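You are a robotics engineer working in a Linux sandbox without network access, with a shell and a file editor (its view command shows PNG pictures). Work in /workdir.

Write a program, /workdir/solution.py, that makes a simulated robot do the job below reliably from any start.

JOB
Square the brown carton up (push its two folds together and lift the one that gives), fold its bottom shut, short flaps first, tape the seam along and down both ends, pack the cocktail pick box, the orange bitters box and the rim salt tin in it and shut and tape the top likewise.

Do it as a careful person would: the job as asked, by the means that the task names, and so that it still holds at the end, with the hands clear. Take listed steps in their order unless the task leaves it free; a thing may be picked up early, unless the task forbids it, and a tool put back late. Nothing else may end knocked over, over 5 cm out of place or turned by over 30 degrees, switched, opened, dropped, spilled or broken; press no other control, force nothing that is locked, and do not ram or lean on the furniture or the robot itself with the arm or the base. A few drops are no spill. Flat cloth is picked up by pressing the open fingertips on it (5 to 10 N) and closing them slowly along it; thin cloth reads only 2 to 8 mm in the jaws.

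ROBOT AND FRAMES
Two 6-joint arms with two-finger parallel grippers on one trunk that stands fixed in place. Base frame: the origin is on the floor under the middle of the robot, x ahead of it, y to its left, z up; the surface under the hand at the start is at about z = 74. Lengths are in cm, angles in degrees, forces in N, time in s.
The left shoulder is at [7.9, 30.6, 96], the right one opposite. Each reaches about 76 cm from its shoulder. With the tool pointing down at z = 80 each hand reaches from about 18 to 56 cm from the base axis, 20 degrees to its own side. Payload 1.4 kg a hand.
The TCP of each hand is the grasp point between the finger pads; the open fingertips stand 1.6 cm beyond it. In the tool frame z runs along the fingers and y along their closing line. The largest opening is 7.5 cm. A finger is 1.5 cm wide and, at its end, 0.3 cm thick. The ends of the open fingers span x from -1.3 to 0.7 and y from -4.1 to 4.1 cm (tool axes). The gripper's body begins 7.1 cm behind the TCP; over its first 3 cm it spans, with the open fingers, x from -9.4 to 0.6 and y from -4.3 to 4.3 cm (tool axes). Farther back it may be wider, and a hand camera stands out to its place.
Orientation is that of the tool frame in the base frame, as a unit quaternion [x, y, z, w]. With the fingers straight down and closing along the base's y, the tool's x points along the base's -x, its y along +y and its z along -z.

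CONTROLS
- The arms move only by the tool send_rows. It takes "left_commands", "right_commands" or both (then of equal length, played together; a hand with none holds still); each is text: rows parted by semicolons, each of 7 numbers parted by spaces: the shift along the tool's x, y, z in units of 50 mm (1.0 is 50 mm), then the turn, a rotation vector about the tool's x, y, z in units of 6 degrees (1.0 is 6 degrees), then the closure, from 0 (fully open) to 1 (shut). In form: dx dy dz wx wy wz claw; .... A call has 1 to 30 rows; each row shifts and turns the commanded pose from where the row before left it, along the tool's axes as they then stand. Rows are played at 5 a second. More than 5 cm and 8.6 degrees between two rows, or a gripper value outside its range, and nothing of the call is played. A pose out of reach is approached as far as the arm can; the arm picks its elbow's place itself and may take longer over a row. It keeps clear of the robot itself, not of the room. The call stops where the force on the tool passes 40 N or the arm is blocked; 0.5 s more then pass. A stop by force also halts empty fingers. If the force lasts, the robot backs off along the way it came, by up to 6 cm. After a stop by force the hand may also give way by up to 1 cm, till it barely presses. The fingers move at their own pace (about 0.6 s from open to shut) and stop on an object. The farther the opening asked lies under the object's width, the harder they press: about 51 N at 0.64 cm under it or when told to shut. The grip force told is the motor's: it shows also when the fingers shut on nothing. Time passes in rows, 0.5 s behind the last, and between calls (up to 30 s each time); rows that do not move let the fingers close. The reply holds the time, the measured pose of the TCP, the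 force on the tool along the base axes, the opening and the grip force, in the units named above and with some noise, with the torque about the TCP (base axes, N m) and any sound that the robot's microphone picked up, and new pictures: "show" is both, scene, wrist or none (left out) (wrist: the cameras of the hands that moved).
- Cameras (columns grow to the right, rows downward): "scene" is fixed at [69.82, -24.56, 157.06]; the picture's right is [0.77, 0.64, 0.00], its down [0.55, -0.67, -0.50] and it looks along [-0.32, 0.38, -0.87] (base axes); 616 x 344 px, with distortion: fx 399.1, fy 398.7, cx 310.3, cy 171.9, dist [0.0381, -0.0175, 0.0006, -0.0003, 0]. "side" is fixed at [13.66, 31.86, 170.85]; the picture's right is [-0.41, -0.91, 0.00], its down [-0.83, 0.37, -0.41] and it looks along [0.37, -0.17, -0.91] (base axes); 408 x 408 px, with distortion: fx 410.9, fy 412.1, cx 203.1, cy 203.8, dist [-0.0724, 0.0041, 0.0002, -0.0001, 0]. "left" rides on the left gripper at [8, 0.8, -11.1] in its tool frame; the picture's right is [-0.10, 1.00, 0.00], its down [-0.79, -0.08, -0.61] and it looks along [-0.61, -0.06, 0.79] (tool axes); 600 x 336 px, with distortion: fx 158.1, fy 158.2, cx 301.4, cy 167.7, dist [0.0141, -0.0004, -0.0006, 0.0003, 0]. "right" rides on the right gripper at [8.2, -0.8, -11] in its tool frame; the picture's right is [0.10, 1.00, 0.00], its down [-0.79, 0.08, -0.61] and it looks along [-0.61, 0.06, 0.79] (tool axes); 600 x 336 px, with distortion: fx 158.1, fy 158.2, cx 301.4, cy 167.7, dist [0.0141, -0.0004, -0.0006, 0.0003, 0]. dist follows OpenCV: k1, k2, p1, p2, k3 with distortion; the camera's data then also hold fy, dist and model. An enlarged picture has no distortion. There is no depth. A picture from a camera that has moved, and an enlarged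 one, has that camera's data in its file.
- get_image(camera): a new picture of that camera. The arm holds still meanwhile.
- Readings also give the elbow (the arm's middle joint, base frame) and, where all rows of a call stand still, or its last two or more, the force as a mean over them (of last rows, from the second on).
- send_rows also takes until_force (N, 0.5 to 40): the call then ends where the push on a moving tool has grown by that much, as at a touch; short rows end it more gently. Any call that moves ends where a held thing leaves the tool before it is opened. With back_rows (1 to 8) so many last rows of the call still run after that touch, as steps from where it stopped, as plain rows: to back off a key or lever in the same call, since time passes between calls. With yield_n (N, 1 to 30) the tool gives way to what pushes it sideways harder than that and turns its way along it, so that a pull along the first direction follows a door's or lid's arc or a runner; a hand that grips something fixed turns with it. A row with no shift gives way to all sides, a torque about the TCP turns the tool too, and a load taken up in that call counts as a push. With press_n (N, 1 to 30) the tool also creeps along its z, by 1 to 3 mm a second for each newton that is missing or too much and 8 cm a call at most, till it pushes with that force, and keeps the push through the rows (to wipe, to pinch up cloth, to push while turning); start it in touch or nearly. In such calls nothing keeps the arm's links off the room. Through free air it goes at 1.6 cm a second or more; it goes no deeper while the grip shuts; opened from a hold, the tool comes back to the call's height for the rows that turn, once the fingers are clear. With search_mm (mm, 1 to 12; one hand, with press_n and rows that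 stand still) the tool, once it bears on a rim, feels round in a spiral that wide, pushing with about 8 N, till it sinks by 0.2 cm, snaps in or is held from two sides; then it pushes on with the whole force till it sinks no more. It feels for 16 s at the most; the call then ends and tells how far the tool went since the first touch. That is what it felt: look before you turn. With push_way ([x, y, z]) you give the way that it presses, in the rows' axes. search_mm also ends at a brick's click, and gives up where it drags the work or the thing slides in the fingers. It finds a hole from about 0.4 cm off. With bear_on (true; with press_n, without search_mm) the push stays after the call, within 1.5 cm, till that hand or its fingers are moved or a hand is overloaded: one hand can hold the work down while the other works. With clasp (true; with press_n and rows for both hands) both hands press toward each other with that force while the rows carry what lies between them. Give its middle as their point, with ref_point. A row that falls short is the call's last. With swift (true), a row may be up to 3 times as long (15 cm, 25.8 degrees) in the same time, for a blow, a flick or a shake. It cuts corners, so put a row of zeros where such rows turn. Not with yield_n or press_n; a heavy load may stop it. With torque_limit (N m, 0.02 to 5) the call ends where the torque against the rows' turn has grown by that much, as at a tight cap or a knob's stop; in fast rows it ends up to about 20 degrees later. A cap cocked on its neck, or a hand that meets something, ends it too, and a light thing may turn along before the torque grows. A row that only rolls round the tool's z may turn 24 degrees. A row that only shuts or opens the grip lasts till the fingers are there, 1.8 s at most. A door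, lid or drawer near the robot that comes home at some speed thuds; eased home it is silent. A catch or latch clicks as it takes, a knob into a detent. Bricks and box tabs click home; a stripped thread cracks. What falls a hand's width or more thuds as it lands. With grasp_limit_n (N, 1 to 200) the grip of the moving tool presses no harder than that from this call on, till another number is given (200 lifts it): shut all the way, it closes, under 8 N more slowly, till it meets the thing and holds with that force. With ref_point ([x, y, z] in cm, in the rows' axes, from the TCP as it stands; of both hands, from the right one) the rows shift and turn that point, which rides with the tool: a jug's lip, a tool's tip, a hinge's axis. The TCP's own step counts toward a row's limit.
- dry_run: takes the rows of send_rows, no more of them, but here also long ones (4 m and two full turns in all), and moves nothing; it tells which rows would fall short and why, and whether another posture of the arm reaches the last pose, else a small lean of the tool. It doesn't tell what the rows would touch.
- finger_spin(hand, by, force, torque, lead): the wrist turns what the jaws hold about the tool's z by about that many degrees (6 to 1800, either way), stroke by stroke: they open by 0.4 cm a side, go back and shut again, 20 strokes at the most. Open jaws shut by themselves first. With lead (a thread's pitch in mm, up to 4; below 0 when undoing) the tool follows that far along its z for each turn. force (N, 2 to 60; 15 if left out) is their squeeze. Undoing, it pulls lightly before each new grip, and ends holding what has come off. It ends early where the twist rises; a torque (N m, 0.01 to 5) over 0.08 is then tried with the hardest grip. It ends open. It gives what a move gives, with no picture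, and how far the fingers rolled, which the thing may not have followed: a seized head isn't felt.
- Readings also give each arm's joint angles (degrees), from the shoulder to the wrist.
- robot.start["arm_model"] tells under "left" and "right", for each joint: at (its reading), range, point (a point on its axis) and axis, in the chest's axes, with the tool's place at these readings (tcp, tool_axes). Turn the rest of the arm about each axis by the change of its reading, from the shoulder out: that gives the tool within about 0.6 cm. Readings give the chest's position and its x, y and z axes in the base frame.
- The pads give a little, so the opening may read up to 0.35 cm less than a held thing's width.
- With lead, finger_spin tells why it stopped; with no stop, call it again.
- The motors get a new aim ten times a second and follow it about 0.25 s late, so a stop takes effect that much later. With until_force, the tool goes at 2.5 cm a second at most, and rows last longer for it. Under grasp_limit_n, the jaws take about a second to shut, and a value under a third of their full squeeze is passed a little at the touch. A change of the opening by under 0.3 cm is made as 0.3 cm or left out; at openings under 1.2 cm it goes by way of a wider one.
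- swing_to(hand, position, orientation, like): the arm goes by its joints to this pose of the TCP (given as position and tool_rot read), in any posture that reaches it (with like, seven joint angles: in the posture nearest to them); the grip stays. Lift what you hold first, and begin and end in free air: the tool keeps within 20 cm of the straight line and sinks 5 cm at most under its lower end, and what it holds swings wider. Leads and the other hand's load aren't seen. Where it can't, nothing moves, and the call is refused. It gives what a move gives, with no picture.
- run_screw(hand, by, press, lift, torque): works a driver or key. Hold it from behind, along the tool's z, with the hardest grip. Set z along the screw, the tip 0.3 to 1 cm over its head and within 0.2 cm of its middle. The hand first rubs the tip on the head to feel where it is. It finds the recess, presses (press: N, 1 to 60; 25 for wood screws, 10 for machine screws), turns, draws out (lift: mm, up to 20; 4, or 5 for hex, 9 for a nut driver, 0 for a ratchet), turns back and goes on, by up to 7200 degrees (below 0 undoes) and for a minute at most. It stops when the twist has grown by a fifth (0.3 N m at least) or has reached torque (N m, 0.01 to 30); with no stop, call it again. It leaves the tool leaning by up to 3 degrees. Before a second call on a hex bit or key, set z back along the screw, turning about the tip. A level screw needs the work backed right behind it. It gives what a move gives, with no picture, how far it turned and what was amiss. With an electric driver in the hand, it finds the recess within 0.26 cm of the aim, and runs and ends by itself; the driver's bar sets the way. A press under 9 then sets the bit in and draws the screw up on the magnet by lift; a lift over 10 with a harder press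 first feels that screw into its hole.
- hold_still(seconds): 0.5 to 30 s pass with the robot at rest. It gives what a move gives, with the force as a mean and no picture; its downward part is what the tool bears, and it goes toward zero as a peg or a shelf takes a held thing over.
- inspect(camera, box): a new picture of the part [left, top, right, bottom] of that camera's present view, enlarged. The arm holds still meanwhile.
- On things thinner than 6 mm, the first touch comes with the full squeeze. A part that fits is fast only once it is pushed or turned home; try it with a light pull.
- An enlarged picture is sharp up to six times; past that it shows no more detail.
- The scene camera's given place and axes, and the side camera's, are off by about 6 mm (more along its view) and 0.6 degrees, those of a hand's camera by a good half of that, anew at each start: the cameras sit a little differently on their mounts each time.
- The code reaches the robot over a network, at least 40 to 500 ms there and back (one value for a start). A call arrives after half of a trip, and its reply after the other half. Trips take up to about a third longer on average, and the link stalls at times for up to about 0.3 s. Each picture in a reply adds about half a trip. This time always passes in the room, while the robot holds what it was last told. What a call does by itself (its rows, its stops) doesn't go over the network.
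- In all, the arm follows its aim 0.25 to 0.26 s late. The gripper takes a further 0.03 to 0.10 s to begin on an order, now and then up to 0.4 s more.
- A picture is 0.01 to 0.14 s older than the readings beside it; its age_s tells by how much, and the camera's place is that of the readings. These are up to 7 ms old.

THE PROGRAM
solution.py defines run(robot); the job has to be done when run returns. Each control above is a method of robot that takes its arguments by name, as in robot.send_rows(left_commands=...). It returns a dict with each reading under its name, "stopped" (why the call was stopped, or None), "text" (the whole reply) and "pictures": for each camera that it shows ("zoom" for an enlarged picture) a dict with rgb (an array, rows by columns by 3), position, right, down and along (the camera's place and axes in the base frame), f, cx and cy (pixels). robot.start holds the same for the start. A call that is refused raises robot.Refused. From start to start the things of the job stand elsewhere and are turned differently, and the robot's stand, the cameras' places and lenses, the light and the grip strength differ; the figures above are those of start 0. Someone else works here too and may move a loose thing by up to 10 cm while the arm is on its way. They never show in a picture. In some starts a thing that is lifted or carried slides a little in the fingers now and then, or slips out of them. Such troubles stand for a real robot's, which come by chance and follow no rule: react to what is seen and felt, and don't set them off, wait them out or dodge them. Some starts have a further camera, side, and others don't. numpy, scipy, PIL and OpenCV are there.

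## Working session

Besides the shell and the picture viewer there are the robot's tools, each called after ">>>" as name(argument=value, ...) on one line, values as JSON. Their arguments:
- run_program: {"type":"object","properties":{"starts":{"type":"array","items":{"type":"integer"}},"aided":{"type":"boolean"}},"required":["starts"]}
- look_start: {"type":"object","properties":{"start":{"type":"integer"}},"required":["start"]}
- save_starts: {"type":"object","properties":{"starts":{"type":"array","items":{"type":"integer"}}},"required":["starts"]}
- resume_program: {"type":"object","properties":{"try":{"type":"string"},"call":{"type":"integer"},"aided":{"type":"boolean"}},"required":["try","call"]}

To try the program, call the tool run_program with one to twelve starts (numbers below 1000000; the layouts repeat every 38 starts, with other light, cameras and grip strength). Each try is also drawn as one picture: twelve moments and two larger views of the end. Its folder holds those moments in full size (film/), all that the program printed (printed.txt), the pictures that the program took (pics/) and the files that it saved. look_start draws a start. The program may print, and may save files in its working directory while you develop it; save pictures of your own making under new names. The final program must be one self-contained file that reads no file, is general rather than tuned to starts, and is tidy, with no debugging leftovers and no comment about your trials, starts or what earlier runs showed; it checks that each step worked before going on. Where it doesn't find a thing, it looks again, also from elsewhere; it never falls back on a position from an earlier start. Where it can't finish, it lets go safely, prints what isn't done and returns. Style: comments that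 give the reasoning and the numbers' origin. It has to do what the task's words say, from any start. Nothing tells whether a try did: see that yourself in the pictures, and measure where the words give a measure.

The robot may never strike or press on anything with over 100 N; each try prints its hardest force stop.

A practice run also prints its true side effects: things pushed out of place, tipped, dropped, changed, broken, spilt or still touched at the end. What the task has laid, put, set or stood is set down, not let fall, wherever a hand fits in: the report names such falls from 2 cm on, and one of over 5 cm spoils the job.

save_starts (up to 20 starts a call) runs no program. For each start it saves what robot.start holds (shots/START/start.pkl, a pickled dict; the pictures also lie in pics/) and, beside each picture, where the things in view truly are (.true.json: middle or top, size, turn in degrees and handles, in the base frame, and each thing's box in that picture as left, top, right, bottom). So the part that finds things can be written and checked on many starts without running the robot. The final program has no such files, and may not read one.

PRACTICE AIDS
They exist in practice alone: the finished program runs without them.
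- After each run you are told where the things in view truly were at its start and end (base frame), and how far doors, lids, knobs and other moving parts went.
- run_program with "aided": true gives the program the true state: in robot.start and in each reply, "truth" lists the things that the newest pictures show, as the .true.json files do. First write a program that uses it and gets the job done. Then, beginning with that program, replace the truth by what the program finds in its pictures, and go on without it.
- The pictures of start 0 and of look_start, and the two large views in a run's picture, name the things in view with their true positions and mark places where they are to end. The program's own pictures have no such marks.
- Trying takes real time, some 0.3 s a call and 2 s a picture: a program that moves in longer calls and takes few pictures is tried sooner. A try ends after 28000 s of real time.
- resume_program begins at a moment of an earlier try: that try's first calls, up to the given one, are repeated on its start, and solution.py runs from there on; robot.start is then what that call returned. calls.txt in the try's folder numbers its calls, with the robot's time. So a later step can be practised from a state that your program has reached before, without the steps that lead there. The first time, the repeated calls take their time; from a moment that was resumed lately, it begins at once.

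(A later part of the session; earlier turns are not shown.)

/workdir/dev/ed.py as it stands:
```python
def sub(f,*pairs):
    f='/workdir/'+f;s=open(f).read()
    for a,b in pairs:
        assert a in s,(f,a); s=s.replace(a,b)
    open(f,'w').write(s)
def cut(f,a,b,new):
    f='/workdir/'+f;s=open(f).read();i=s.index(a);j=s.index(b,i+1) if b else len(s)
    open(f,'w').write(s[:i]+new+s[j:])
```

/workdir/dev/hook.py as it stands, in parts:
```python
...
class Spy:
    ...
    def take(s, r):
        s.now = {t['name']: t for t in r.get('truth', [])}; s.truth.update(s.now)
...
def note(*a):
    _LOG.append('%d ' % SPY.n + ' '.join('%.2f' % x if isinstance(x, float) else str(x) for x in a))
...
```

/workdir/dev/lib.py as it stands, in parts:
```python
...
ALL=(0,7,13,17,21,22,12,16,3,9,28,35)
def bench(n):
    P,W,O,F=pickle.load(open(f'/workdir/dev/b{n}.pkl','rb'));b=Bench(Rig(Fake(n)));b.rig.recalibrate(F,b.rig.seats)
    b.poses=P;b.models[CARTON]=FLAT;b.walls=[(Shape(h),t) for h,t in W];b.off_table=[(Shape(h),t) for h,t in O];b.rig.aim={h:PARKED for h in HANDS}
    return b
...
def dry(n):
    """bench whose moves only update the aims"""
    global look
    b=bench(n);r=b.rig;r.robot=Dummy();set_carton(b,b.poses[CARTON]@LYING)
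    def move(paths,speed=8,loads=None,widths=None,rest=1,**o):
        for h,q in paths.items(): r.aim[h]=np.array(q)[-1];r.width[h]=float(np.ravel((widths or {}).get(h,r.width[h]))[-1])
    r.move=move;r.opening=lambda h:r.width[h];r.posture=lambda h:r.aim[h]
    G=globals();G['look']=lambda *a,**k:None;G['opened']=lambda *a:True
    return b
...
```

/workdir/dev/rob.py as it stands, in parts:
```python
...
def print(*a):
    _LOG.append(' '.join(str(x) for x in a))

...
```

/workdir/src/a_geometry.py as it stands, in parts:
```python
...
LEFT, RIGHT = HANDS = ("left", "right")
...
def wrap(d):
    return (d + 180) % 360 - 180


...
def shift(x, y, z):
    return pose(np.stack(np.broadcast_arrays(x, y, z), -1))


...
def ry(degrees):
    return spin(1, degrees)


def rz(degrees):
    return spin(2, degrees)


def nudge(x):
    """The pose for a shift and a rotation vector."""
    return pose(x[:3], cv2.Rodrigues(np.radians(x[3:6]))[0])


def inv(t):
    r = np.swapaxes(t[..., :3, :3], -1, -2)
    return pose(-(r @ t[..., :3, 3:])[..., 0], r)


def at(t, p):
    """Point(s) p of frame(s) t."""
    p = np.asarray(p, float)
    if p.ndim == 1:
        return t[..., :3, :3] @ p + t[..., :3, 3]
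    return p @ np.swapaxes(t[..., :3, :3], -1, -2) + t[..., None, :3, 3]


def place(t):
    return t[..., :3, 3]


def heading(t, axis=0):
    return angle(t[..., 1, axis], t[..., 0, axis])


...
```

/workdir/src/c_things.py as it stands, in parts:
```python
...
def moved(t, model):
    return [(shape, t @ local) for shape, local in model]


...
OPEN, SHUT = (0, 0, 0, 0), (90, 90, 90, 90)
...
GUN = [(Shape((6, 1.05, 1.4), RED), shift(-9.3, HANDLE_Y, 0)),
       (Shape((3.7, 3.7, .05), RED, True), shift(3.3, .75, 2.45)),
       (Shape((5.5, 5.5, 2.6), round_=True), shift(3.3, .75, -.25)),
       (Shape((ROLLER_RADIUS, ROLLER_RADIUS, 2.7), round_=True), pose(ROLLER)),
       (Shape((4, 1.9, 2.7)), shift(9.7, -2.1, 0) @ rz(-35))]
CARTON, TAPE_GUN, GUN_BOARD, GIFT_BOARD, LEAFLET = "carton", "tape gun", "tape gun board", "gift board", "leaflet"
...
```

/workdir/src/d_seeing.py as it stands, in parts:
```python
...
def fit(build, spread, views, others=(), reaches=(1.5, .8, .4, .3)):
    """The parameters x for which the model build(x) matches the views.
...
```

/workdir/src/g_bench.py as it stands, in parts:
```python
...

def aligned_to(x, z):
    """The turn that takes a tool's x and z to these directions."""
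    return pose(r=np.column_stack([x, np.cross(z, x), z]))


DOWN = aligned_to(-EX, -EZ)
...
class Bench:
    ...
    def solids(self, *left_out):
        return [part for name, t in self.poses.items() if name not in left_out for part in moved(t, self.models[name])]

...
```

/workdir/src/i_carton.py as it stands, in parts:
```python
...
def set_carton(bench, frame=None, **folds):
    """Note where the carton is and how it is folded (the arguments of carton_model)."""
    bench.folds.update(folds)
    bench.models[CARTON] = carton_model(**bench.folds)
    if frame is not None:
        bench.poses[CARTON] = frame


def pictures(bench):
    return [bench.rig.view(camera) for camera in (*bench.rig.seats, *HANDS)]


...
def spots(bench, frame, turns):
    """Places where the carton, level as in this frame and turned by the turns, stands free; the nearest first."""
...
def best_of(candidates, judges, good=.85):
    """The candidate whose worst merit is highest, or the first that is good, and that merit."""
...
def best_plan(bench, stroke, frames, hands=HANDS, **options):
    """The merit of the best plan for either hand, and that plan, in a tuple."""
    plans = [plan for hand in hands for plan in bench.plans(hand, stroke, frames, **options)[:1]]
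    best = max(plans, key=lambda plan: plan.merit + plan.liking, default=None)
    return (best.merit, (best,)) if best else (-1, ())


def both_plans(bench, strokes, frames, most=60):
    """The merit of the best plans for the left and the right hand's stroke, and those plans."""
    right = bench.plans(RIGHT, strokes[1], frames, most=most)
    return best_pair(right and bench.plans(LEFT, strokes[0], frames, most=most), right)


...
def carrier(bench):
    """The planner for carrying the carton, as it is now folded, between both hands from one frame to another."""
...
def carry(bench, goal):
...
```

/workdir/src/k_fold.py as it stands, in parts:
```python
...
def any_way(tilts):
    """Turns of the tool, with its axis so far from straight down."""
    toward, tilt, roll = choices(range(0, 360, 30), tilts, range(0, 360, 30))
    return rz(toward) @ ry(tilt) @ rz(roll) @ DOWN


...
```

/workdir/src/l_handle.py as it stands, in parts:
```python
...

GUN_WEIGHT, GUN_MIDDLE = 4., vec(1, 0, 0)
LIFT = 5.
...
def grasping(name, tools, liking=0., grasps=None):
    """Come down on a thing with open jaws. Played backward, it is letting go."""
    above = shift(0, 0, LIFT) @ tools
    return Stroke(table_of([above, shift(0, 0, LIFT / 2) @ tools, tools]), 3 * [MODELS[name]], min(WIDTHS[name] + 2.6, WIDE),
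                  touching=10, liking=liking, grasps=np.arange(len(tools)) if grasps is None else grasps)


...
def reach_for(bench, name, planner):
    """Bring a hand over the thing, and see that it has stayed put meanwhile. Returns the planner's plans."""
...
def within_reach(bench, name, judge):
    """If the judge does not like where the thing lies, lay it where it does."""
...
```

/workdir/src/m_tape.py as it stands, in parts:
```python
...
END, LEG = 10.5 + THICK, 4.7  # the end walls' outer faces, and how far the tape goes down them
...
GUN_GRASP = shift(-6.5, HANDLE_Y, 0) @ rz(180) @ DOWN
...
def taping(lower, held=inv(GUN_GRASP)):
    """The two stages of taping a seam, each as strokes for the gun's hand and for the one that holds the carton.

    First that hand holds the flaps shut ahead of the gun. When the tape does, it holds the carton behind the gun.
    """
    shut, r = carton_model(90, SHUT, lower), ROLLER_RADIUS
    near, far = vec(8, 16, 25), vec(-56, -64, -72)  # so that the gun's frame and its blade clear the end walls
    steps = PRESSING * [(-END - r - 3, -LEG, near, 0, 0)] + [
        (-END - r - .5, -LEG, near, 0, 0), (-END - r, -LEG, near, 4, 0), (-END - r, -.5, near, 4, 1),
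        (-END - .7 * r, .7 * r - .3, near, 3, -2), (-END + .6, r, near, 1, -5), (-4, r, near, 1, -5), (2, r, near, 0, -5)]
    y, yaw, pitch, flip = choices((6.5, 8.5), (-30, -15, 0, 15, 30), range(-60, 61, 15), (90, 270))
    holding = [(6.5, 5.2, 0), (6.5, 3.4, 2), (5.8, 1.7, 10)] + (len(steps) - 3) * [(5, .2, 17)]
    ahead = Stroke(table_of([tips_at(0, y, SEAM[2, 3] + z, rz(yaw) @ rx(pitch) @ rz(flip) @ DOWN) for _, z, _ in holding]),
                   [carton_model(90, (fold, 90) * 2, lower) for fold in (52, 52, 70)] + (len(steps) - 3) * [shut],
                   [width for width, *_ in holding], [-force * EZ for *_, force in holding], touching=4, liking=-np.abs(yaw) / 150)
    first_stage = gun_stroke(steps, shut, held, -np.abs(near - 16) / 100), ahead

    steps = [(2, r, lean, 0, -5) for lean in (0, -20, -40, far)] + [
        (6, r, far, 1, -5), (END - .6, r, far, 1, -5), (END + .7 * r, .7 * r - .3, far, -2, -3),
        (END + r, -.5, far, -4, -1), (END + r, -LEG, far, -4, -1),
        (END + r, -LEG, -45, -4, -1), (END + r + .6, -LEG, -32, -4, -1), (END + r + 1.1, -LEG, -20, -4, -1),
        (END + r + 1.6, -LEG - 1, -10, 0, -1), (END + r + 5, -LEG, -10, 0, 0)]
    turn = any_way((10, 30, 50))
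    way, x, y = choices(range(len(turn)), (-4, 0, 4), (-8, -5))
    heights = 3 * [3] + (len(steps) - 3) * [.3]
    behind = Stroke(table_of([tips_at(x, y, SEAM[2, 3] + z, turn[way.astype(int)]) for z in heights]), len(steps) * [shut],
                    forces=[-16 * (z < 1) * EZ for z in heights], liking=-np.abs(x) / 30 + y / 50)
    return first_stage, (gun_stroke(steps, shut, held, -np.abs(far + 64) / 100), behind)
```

```bash
cd /workdir/dev && sed -i 's/GUN_WEIGHT, GUN_MIDDLE = 4., vec(1, 0, 0)/GUN_WEIGHT, GUN_MIDDLE = 3.6, vec(2.5, -.5, 0)/' ../src/l_handle.py && cat >> ../src/i_carton.py <<'E'


def position(bench, *planners):
    """Unless the first planner's step can be done here, carry the carton to where it and, if possible, the next can."""
    judges = [lambda frame, planner=planner: planner(frame)[0] for planner in planners]
    for _ in range(3):
        frame, carrying = bench.poses[CARTON], carrier(bench)
        if (merit := judges[0](frame)) > FAIR:
            return
        places = spots(bench, frame, range(-90, 91, 15))
        for count in range(len(judges), 0, -1):
            goal, better = best_of(places, judges[:count] + [lambda goal: carrying(frame, goal)[0]], .65)
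            if better > FAIR:
                break
        note('position', merit, count, better, len(places), goal is not None and (place(goal)[:2], round(heading(goal)), round(heading(frame))))
        if goal is None or better < merit + .1:
            return
        carry(bench, goal)
E
cat >> ../src/m_tape.py <<'E'


@functools.cache
def gun_grasp():
    return grasping(TAPE_GUN, GUN_GRASP[None])


def gun_taking(bench, t):
    return best_plan(bench, gun_grasp(), t, [RIGHT], things=[TAPE_GUN])


def feel_gun(bench):
    """See how the gun sits in the jaws, between which it may have slid and swung."""
    views, others = pictures(bench), bench.solids()
    tool, held = bench.rig.tool(RIGHT), bench.held[RIGHT][1]
    x, share, count = fit(lambda x: moved(tool @ nudge(x) @ held, GUN), (1, .1, .5, 1, 8, 1), views, others)
    note('gun', share, count, x, terr(TAPE_GUN, tool @ held), terr(TAPE_GUN, tool @ nudge(x) @ held))
    if share > .3:
        bench.held[RIGHT] = TAPE_GUN, nudge(x) @ held


def seam_planner(bench, stages):
    """The planner for taping from whichever end is handier."""
    def plan(frame):
        results = []
        for turned in (frame, frame @ rz(180)):
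            merit, plans = both_plans(bench, stages[0][::-1], turned)
            results.append((min(merit, both_plans(bench, stages[1][::-1], turned)[0]), plans) if plans else (-1, ()))
        return max(results, key=first)
    return plan


def tape_seam(bench):
    within_reach(bench, TAPE_GUN, lambda t: gun_taking(bench, t)[0])
    position(bench, seam_planner(bench, taping(bench.folds["lower"])))
    rest, = reach_for(bench, TAPE_GUN, lambda t: gun_taking(bench, t))
    take(bench, TAPE_GUN, rest)
    return rest
E
python3 - <<'E'
from ed import *
sub('src/g_bench.py',("\n\ndef aligned_to","FAIR = .45  # with this share, no better place for the work is looked for\n\n\ndef aligned_to"))
sub('dev/lib.py',("G['opened']=lambda *a:True","G['locate']=G['feel_gun']=G['look'];G['holds']=lambda *a:True"))
E
cat >> hook.py <<'E'
def terr(name, t):
    T = SPY.now.get('red tape gun' if name == TAPE_GUN else name) or SPY.now.get(name)
    return 'err %s %.1f' % (place(t) - T['centre'], wrap(2 * (heading(t) - T.get('yaw', 0))) / 2) if T else ''
E
cat > t18.py <<'E'
from lib import *
import lib
for n in [a for a in ALL if a not in(9,35)][int(sys.argv[1])::2]:
    b=dry(n);t0=time.time();L=[];lib.note=lambda *a:L.append(' '.join('%.2f'%x if isinstance(x,float) else str(x) for x in a))
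    try:
        K=b.poses[CARTON];set_carton(b,shift(*at(K,(0,-5,0))[:2],86.71)@rz(heading(K,1)-90),opening=90,upper=(52,92,52,92))
        tape_seam(b)
    except Trouble as e: L.append(repr(e))
    print(n,*L,'%.0fs'%(time.time()-t0),sep=' | ',flush=True)
E
(python3 t18.py 0 & python3 t18.py 1; wait) 2>&1 | sed 's/array//g;s/np.float64//g'
```

```text
7 | fetch tape gun -1 0.88 (([0., 0., 0.]), (45.0)) | take tape gun 1.00 right | position -1 1 0.74 898 (([41.,  0.]), 70, 40) | carry it 0.91 ['left', 'right'] | position -1 1 0.77 898 (([44.,  0.]), 70, 70) | carry it 1.00 ['left', 'right'] | take tape gun 0.88 right | 14s
0 | fetch tape gun -1 1 (([0., 0., 0.]), (-45.0)) | take tape gun 1.00 right | position -1 1 0.20 592 False | take tape gun 1.00 right | 21s
17 | fetch tape gun -1 1 (([0., 0., 0.]), (30.0)) | take tape gun 1.00 right | position -1 1 0.20 420 False | take tape gun 1.00 right | 13s
22 | fetch tape gun -1 0.79 (([0., 0., 0.]), (45.0)) | take tape gun 1.00 right | position -1 1 0.20 698 False | take tape gun 0.79 right | 17s
13 | fetch tape gun -1 1 (([0., 0., 0.]), (29.999999999999996)) | take tape gun 1.00 right | position -1 1 0.20 886 False | take tape gun 1.00 right | 28s
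16 | fetch tape gun -1 1 (([-6., -6.,  0.]), (-75.0)) | take tape gun 1.00 right | position -1 1 0.20 899 False | take tape gun 1.00 right | 13s
28 | fetch tape gun -1 1 (([0., 0., 0.]), (30.0)) | take tape gun 1.00 right | position -1 1 0.20 574 False | take tape gun 1.00 right | 8s
21 | fetch tape gun -1 1 (([0., 0., 0.]), (59.99999999999999)) | take tape gun 1.00 right | position -1 1 0.20 804 False | take tape gun 1.00 right | 22s
12 | fetch tape gun -1 0.89 (([-10., -12.,   0.]), (15.000000000000007)) | take tape gun 1.00 right | position -1 1 0.20 883 False | take tape gun 0.89 right | 12s
3 | fetch tape gun -1 1 (([0., 0., 0.]), (15.0)) | take tape gun 1.00 right | position -1 1 0.20 575 False | take tape gun 1.00 right | 12s
```

```bash
cd /workdir/dev && cat > t19.py <<'E'
from lib import *
b=dry(0);b.poses={};b.walls=[]
S=taping(OPEN);print([s.tools.shape[:2] for st in S for s in st])
c=lambda m:'.' if m<0 else str(min(int(m*10),9))
A=range(-15,136,15);print('heading',list(A),' gunA gunB / pairA pairB')
for y in ((-24,-12,0),(12,24))[int(sys.argv[1])]:
  for x in (32,38,44,50):
    o=['']*4
    for a in A:
        K=shift(x,y,86.7)@rz(a)
        for i in (0,1): o[i]+=c(best_plan(b,S[i][0],K,[RIGHT])[0]);o[2+i]+=c(both_plans(b,S[i][::-1],K,200)[0])
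    print('%3d %3d'%(x,y),*o)
E
(python3 t19.py 0 > /tmp/a & python3 t19.py 1 >/tmp/b; wait; cat /tmp/a; tail -n +3 /tmp/b)
```

```text
[(3, 11), (127, 11), (3, 14), (2245, 14)]
heading [-15, 0, 15, 30, 45, 60, 75, 90, 105, 120, 135]  gunA gunB / pairA pairB
 32 -24 .9999...... 69......... .9999...... ...........
 38 -24 999994..... 99996...... 999994..... ...........
 44 -24 999997..... 99997...... 999997..... ...........
 50 -24 999999..... 99999...... 999999..... ...........
 32 -12 2999999.... .88........ 2999999.... ...........
 38 -12 9999999.... 7995....... 9999999.... ...........
 44 -12 9999999.... .99999..... 9999999.... .....3.....
 50 -12 999999..... .999992.... 999999..... ......2....
 32   0 .99999994.. ..2........ .99999994.. ...........
 38   0 99999999... ..97...2... 99999999... .......2...
 44   0 9999999.... ..999994... 9999999.... .....664...
 50   0 999999..... ..699999... 999999..... ......79...
 32  12 .9999999... .........2. .9999999... .........2.
 38  12 2999999.... ........93. 2999999.... ........73.
 44  12 9999994.... ....89999.. 9999994.... ......979..
 50  12 999999..... ....9999... 999999..... ......78...
 32  24 .999999.... .........2. .999996.... .........2.
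 38  24 .99999..... .......29.. .99999..... .......27..
 44  24 499999..... .....499... 499999..... .......7...
 50  24 99999...... .....95.... 69999...... ...........
```

```bash
cd /workdir/dev && sed -i 's/(-4, 0, 4), (-8, -5))/(-4, 0, 4), (-8, -3, 2))/; s/liking=-np.abs(x) \/ 30 + y \/ 50/liking=-np.abs(x) \/ 30/' ../src/m_tape.py && cat > t19.py <<'E'
from lib import *
b=dry(0);b.poses={};b.walls=[]
hand=HANDS[int(sys.argv[1])];w=-1 if hand==RIGHT else 1
SS=[taping(OPEN,inv(shift(-6.5,-1.7,0)@ry(p)@rz(180)@DOWN)) for p in (-20,0,20)]
c=lambda m:'.' if m<0 else str(min(int(m*10),9))
A=range(-15,136,15) if hand==RIGHT else range(-105,46,15);print(hand,list(A),'pairA pairB x pitch')
for y in (-24,-12,0,12,24):
  for x in (35,42,49):
    o=['']*6
    for a in A:
      K=shift(x,y,86.7)@rz(a)
      for k,S in enumerate(SS):
        for i in (0,1): o[2*k+i]+=c(both_plans(b,S[i][::w],K,200)[0])
    print('%3d %3d'%(x,y),*o)
E
(python3 t19.py 0 > /tmp/a & python3 t19.py 1 >/tmp/b; wait; cat /tmp/a /tmp/b)
```

```text
left [-105, -90, -75, -60, -45, -30, -15, 0, 15, 30, 45] pairA pairB x pitch
 35 -24 5.......... ....3...... 5.......... ...3333.... ........... ..33.3.....
 42 -24 4.......... ........... 4.......... ....333.... ........... ...3323....
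 49 -24 3.......... ........... 3.......... ....93..... ........... ....833....
 35 -12 33......... ...3333.... 33......... ..323336... ........... ..333......
 42 -12 33......... ....433.... 33......... ...938333.. ........... ..3773.....
 49 -12 33......... .....33.... 33......... ....3233... ........... ...3637....
 35   0 332........ ...76338... 333........ ..93783.... ..2........ ...........
 42   0 333........ ....3796... 333........ ...79963... ........... ...333.....
 49   0 ........... .....766... ........... ....399384. ........... ...9983....
 35  12 ........... ....69896.. ........... ..849937... ........... ...........
 42  12 ........... .....98999. ........... ...978893.. ........... ...........
 49  12 ........... .....99899. ........... ....997932. ........... ....333....
 35  24 ........... .....79.... ........... ...29999... ........... ...........
 42  24 ........... ......9999. ........... ....999993. ........... ...........
 49  24 ........... ......99999 ........... .....99998. ........... .......2...
right [-15, 0, 15, 30, 45, 60, 75, 90, 105, 120, 135] pairA pairB x pitch
 35 -24 99999...... ........... 999992..... ........... ........... ...........
 42 -24 99999...... .....2..... 999996..... ........... 4.......... ...........
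 49 -24 9999....... ........... 999999..... ........... 2..45...... ...........
 35 -12 9999999.... ........... 9999999.... ........... ........... ...........
 42 -12 999999..... ......9.... 9999999.... .....3..... .7......... ...........
 49 -12 99999...... .....23.... 999999..... .....2..... ...399..... ...........
 35   0 9999999.... ........5.. 799999993.. ........... ..7...2.... ...........
 42   0 999999..... .......3... 9999999.... ......32... ....299.... ...........
 49   0 99999...... ......3.... 999999..... .......8... ..4799..... ...........
 35  12 9999999.... ........... .9999999... ........... ...25899... ...........
 42  12 999999..... .......4... 9999999.... ........... ...7999.... ...........
 49  12 99999...... ........... 999999..... ........... ..7999..... ...........
 35  24 999999..... ........... .999999.... ........... ...7999.... ...........
 42  24 99999...... ........... 299999..... .......8... ..4999..... ...........
 49  24 .999....... ........... 89999...... ........... ..999...... ...........
```

```bash
cd /workdir/dev && python3 - <<'E'
from ed import *
sub('src/m_tape.py',("for lean in (0, -20, -40, far)] + [","for lean in (far, far)] + ["),("3 * [3] + (len(steps) - 3) * [.3]","[3] + (len(steps) - 1) * [.3]"),
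("""(END + r + .6, -LEG, -32, -4, -1), (END + r + 1.1, -LEG, -20, -4, -1),
        (END + r + 1.6, -LEG - 1, -10, 0, -1), (END + r + 5, -LEG, -10, 0, 0)]""","""(END + r + .8, -LEG, -28, -4, -1), (END + r + 3.5, -LEG, -28, 0, 0)]"""),
("any_way((10, 30, 50))","any_way((8, 22, 38))"),("(-4, 0, 4), (-8, -3, 2))","(-4, 4), (-8, -2))"))
E
cat > t19.py <<'E'
from lib import *
b=dry(0);b.poses={};b.walls=[]
hand=RIGHT;w=-1;z,lower=((86.7,OPEN),(79.2,SHUT))[int(sys.argv[1])]
SS=[taping(lower,inv(shift(-6.5,-1.7,0)@ry(p)@rz(180)@DOWN)) for p in (-15,0,15)]
c=lambda m:'.' if m<0 else str(min(int(m*10),9))
A=range(-15,121,15);print(z,list(A),'pairA pairB x pitch')
for y in (-24,-12,0,12,24):
  for x in (32,38,44,50):
    o=['']*6
    for a in A:
      K=shift(x,y,z)@rz(a)
      for k,S in enumerate(SS):
        for i in (0,1): o[2*k+i]+=c(both_plans(b,S[i][::w],K,2000)[0])
    print('%3d %3d'%(x,y),*o)
E
(python3 t19.py 0 > /tmp/a & python3 t19.py 1 >/tmp/b; wait; cat /tmp/a /tmp/b)
```

```text
86.7 [-15, 0, 15, 30, 45, 60, 75, 90, 105, 120] pairA pairB x pitch
 32 -24 999992.... .......... .9999..... .......... .4........ ..........
 38 -24 999998.... .......... 999994.... .......... 39........ ..........
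 44 -24 99999..... .......... 999997.... .......... 99766..... ..........
 50 -24 99992..... .......... 999999.... .......... 99999..... ..........
 32 -12 5999999... .......... 2999999... .......... ..53...... ..........
 38 -12 9999999... ......5... 9999999... .......... .696.2.... ....3.....
 44 -12 999999.... ......7... 9999999... .....6.... 799999.... ..........
 50 -12 99999..... ......27.. 999999.... .......... 999999.... ..........
 32   0 99999999.. ........2. .99999994. .......... ..799587.. ..........
 38   0 9999999... ........7. 99999999.. .......2.. .9999997.. .4........
 44   0 999999.... .....2899. 9999999... .....794.. .999999... ..2..73...
 50   0 99999..... .....4999. 999999.... .....499.. 299999.... ..4..4....
 32  12 9999999... .........3 .9999999.. .........2 ..999999.. ..........
 38  12 9999999... ........39 2999999... ........98 ..999999.. ......62..
 44  12 999999.... .......999 9999994... ......999. .699999... ......9...
 50  12 99999..... ......8999 999999.... ......899. .99999.... ......8...
 32  24 .99999.... .......... .999996... .........5 ..79996... ........2.
 38  24 999999.... ........99 .99999.... .......299 ..99999... .......72.
 44  24 99999..... .......899 499999.... .......899 .59999.... .......8..
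 50  24 5999...... .......899 69999..... .......899 .9999..... .......8..
79.2 [-15, 0, 15, 30, 45, 60, 75, 90, 105, 120] pairA pairB x pitch
 32 -24 999999.... .......... .8999..... .......... .......... ..........
 38 -24 999999.... .......... .99994.... .......... .......... ..........
 44 -24 999997.... .......... 999997.... .......... .......... ..........
 50 -24 99999..... .......... 999999.... .......... ...2...... ..........
 32 -12 .9999999.. .......... ..89999... .......... .......... ..........
 38 -12 9999999... .......... .399999... .......... .......... ..........
 44 -12 999999.... ....55.... 5999999... ....3..... .......... ..........
 50 -12 999999.... .....5.... 999999.... .......... ....65.... ..........
 32   0 99999999.. .......... ..5999994. .......... .......... ..........
 38   0 9999999... .......... 77999999.. .......... .......... .4........
 44   0 9999999... .....28... 9999999... .....7.... .....77... ..5.......
 50   0 999999.... .....892.. 999999.... .....4.... ....99.... ..85......
 32  12 99999899.. .......... .9999899.. .......... ......89.. ..........
 38  12 9999999... ........3. 29999999.. .......... .....899.. ..........
 44  12 999999.... ......2999 9999999... ......9... ....799... ..........
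 50  12 99999..... ......8999 999999.... ......8... ...899.... ...3......
 32  24 .999993... .......... .999993... .......... ....3935.. ..........
 38  24 999999.... ........99 .999995... .......24. ...2999... ..........
 44  24 999993.... .......899 499999.... .......86. ...999.... ..........
 50  24 99999..... .......899 99999..... .......895 ..999..... ..........
```

```bash
cd /workdir/dev && cat e14.py e15.py; for r in 031 032 033 034; do echo $r; ls ../runs/$r*; cut -c1-230 ../runs/$r*/printed.txt | head -8; done 2>&1 | head -70
```

```text
def main(g):
    S = shift(34.4, 4.25, 91.9) @ turn(EZ, 113)
    H = down((-6.5, -1.7, 0), 180, 0)
    R = lambda s, z, psi, fs=0, fz=0: weigh(S @ gunat(s, z, psi) @ H, H, S[:3, :3] @ vec(fs, 0, fz))
    def step(*a, pic=0, **k):
        g.move(right=R(*a), speed=4, spin=15, wait=1); g.tell(str(a), ['right'], c=1)
        print('     roller read', at(inv(S) @ g.read('right') @ inv(H), (14.1, -5, 0)))
        if pic: g.zoom('side', at(S, (11, 0, -3)), 6)
    step(10.5, -4.5, -48, pic=1)
    step(9.5, -4.5, -48, pic=1)
    step(9.5, -4.5, -35, pic=1)
    step(9.5, -4.5, -20, pic=1)
    step(9.5, -4.5, -5, pic=1)
    step(15, 2, -25, pic=1)
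def main(g):
    S = shift(34.4, 4.25, 91.9) @ turn(EZ, 113)
    H = down((-6.5, -1.7, 0), 180, 0)
    R = lambda s, z, psi, fs=0, fz=0: weigh(S @ gunat(s, z, psi) @ H, H, S[:3, :3] @ vec(fs, 0, fz))
    def step(*a, pic=0, **k):
        g.move(right=R(*a), speed=4, spin=15, wait=1); g.tell(str(a), ['right'], c=1)
        print('     roller read', at(inv(S) @ g.read('right') @ inv(H), (14.1, -5, 0)))
        if pic: g.zoom('side', at(S, (14, 0, 2)), 11); g.zoom('scene', at(S, (14, 0, 2)), 11)
    step(9.5, 4, -30)
    step(18, 6, 10, pic=1)
    step(18, 7, 45)
    step(18, 8, 65, pic=1)
    step(18, 10, 85)
    step(18, 12, 100, pic=1)
    step(24, 14, 50, pic=1)
031
calls.txt
film
film.png
log.pkl
log.txt
pics
printed.txt
solution.py
032
calls.txt
film
film.png
log.pkl
log.txt
pics
printed.txt
solution.py
033
calls.txt
film
film.png
log.pkl
log.txt
pics
printed.txt
solution.py
034
calls.txt
film
film.png
log.pkl
log.txt
pics
printed.txt
solution.py
```

```bash
cd /workdir/runs && for r in 028 029 030 031 032 033 034; do echo $r; grep -v "roller read\|gun err" $r*/log.txt | cut -c1-210 | head -9; done; grep -i "tape" 034*/printed.txt | head
```

```text
028
168 (-5, 1.3, 10, 0, -4) |r d -0.1 -0.0 -0.2 r1 F -0 -1 -2 w2.2 |C 27.2 1.4 86.6 y -67.0 t 90 W 88.8 b 90 92 90 90 t 0 - 2 0
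169  |l d 0.1 -0.2 0.1 r1 F -1 1 -1 w6.0 |r d -0.1 -0.0 -0.2 r1 F -1 -2 -3 w2.2 |C 27.2 1.4 86.6 y -67.0 t 90 W 88.8 b 90 92 90 90 t 0 - 2 0
  ! 170 {'heard': 'rip'}
170  |l d -0.0 -0.3 0.1 r1 F -4 -0 -1 w6.0 |r d -0.1 -0.0 -0.2 r1 F -1 -1 -2 w2.2 |C 27.2 1.4 86.6 y -67.0 t 90 W 88.8 b 90 92 90 90 t 0 - - 0
  ! 172 {'heard': 'rip'}
172 (0, 1.3, -10, 0, -4) |r d -0.1 -0.2 0.0 r1 F -2 -3 -3 w2.2 |C 27.2 1.4 86.6 y -67.0 t 90 W 88.8 b 90 92 90 90 t 0 - - 0
  ! 174 {'heard': 'rip, rip, rip'}
174 (5, 1.3, -30, 0, -4) |r d 0.2 -0.2 0.3 r1 F 0 -0 -0 w2.2 |C 27.2 1.4 86.6 y -67.0 t 90 W 88.8 b 90 92 90 90 t 0 - - 0
  ! 175 {'right hand out of reach': 'row 12 (row 12: the arm would meet the other arm; short by 0.7 cm and 1.0 degrees)', 'heard': 'rip'}
029
  ! 179 {'left hand out of reach': 'row 1 (row 1: the arm would meet the other arm; short by 3.5 cm and 0.0 degrees)'}
  ! 180 {'right hand out of reach': 'row 1 (row 1: the arm would meet the other arm; short by 0.7 cm and 2.0 degrees)'}
180 (9.5, 1.5, -55, 0, -4) |r d 0.4 -1.1 -0.2 r5 F 0 -3 1 w2.2 |C 27.2 1.4 86.6 y -67.0 t 90 W 88.8 b 90 92 90 90 t 0 - 1 0
  ! 183 {'right hand out of reach': 'row 1 (row 1: the arm would meet the other arm; short by 0.8 cm and 2.0 degrees)'}
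183 (11.5, 1.3, -55, 0, -2) |r d 0.3 -1.1 -0.2 r6 F -0 -3 1 w2.2 |C 27.2 1.4 86.6 y -67.0 t 90 W 88.8 b 90 92 90 90 t 0 - 1 0
  ! 184 {'right hand out of reach': 'row 1 (row 1: the arm would meet the other arm; short by 0.7 cm and 1.0 degrees)'}
184 (13.5, 0.5, -55) |r d 0.3 -1.1 -0.1 r5 F -1 -4 1 w2.2 |C 27.2 1.4 86.6 y -67.0 t 90 W 88.8 b 90 92 90 90 t 0 - 1 0
  ! 187 {'right hand out of reach': 'row 1 (row 1: the arm would meet the other arm; short by 0.9 cm and 1.0 degrees)'}
187 (13.5, -4.5, -55) |r d 0.4 -1.1 -0.1 r5 F 0 -3 1 w2.2 |C 27.2 1.4 86.6 y -67.0 t 90 W 88.8 b 90 92 90 90 t 0 - 1 0
030
  ! 176 {'stopped': 'stopped in row 6 (left hand): the arm was blocked (forearm on something outside); the commanded pose is now the measured one', 'heard': '
  ! 177 {'heard': 'rip, rip'}
177 (5, 1.5, -30, 0, -4) |r d -0.1 -0.4 0.1 r1 F -0 -3 -2 w2.2 |C 27.2 1.4 86.6 y -67.0 t 90 W 88.8 b 90 92 90 90 t 0 - 2 -
  ! 178 {'heard': 'rip, rip'}
178 (9.5, 1.5, -55, 0, -4) |r d -0.1 -0.5 0.3 r3 F 0 1 3 w2.2 |C 27.2 1.4 86.6 y -67.0 t 90 W 88.8 b 90 92 90 90 t 0 - 2 0
zoom refused -1176 is not a number from 0 to 600
  ! 180 {'right hand out of reach': 'row 2 (row 2: the arm would meet the other arm; short by 0.6 cm and 1.0 degrees)'}
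180 (11.5, 1.3, -55, 0, -2) |r d 0.5 -1.7 -0.2 r7 F -1 -6 0 w2.2 |C 27.2 1.4 86.6 y -67.0 t 90 W 88.8 b 90 92 90 90 t 0 - 2 0
  ! 181 {'right hand out of reach': 'row 1 (row 1: the arm would meet the other arm; short by 0.7 cm and 2.0 degrees)'}
031
191 (9.5, 1.5, -35, 0, -4) |r d 0.1 0.5 -0.1 r3 F 0 3 2 w2.2 |C 27.2 1.4 86.6 y -67.0 t 90 W 88.8 b 90 92 90 90 t 0 - 1 -
192 (11.5, 1.3, -35, 0, -2) |r d 0.0 0.7 -0.7 r2 F -0 -4 -6 w2.2 |C 27.2 1.4 86.6 y -67.0 t 90 W 88.8 b 90 92 90 90 t 0 - 1 -
193 (14, 0.5, -35) |r d -0.1 0.8 -0.8 r3 F 0 -5 -4 w2.2 |C 27.2 1.4 86.6 y -67.0 t 90 W 88.8 b 90 92 90 90 t 0 - 1 0
196 (14, -4.5, -35) |r d -0.1 0.6 -0.7 r3 F -1 -0 -3 w2.2 |C 27.2 1.4 86.6 y -67.0 t 90 W 88.8 b 90 92 90 90 t 0 - 1 0
199 (12.5, -4.5, -40) |r d -0.1 0.5 -0.7 r2 F -0 -0 -2 w2.2 |C 27.2 1.4 86.6 y -67.0 t 90 W 88.8 b 90 92 90 90 t 0 - 1 0
202 (11.5, -4.5, -45) |r d -0.3 0.7 -0.9 r3 F 1 -5 -4 w2.2 |C 27.2 1.4 86.6 y -67.0 t 90 W 88.8 b 90 92 90 90 t 0 - 1 0
032
207 (10.5, -4.5, -48) |r d -0.2 0.6 -0.6 r3 F 0 1 -4 w2.2 |C 27.3 1.2 86.6 y -67.0 t 90 W 88.8 b 90 92 90 90 t 0 - 1 0
209 (9.5, -4.5, -48) |r d -0.4 0.7 -1.1 r2 F -0 5 -5 w2.2 |C 27.6 0.2 86.6 y -66.0 t 90 W 88.8 b 90 92 90 90 t 0 - 1 0
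211 (9.5, -4.5, -35) |r d -0.2 0.7 -0.9 r2 F -0 4 -4 w2.2 |C 27.8 -0.1 86.6 y -66.0 t 90 W 88.8 b 90 92 90 90 t 0 - 1 0
  ! 213 {'heard': 'snap'}
213 (9.5, -4.5, -20) |r d 0.0 0.7 -0.9 r2 F 1 4 -4 w2.2 |C 28.2 -0.8 86.6 y -65.0 t 90 W 88.8 b 90 92 90 90 t 0 - 1 -
215 (9.5, -4.5, -5) |r d 0.2 0.9 -0.8 r3 F 0 3 -2 w2.2 |C 28.6 -1.7 86.6 y -65.0 t 90 W 88.8 b 90 92 90 90 t 0 - 1 -
217 (15, 2, -25) |r d -0.2 0.8 -0.8 r3 F -0 -3 -5 w2.2 |C 28.6 -1.7 86.6 y -65.0 t 90 W 88.8 b 90 92 90 90 t 0 - 1 0
033
  ! 191 {'heard': 'rip, rip, snap'}
191 (10.3, 1.3, 15, 0, -4) |r d 0.5 0.9 -0.9 r4 F 1 3 -3 w2.2 |C 27.8 -0.6 86.6 y -65.0 t 90 W 88.8 b 91 92 90 90 t 0 - - 1
192 (20, 1.3, 20) |r d 0.1 0.5 -1.5 r6 F -0 -3 -5 w2.2 |C 27.8 -0.6 86.6 y -65.0 t 90 W 88.8 b 91 92 90 90 t 0 - - 1
195 (20, 1.3, 45) |r d 0.2 0.7 -2.0 r7 F -0 1 -3 w2.2 |C 27.8 -0.6 86.6 y -65.0 t 90 W 88.8 b 91 92 90 90 t 0 - - 1
196 (20, 1.3, 65) |r d 0.4 0.8 0.8 r3 F -1 0 3 w2.2 |C 27.6 0.4 87.3 y -65.0 t 90 W 88.8 b 90 92 90 90 t 0 - 0 2
199 (24, 8, 50) |r d 0.3 1.0 -2.2 r7 F 0 -1 -5 w2.2 |C 28.0 -0.6 86.6 y -65.0 t 90 W 88.8 b 90 91 90 90 t 0 - - 2
034
191 (9.5, 4, -30) |r d -0.0 0.8 -0.9 r2 F 0 4 -4 w2.2 |C 27.2 1.4 86.6 y -67.0 t 90 W 88.8 b 90 92 90 90 t 0 - 2 -
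  ! 192 {'heard': 'snap'}
192 (18, 6, 10) |r d 0.3 0.8 -1.6 r5 F -0 -2 -6 w2.2 |C 27.2 1.4 86.6 y -67.0 t 90 W 88.8 b 90 92 90 90 t 0 - 2 -
195 (18, 7, 45) |r d 0.5 0.7 -2.7 r8 F 0 2 -4 w2.2 |C 27.2 1.4 86.6 y -67.0 t 90 W 88.8 b 90 92 90 90 t 0 - - 0
196 (18, 8, 65) |r d 0.7 0.6 -2.6 r9 F 0 0 -3 w2.2 |C 27.2 1.4 86.6 y -67.0 t 90 W 88.8 b 90 92 90 90 t - - 2 0
199 (18, 10, 85) |r d 0.8 1.0 -2.7 r9 F -0 0 -2 w2.2 |C 27.2 1.4 86.6 y -67.0 t 90 W 88.8 b 90 92 90 90 t - 0 2 0
  ! margin right [ 55.14  22.19 153.59 -91.35 -32.14 102.76]
200 (18, 12, 100) |r d 0.7 1.0 -2.2 r8 F -1 -1 -2 w2.2 |C 27.2 1.4 86.6 y -67.0 t 90 W 88.8 b 90 92 90 90 t - 0 2 0
  ! margin right [ 55.6   19.6  153.18 -88.34 -32.59 100.88]
```

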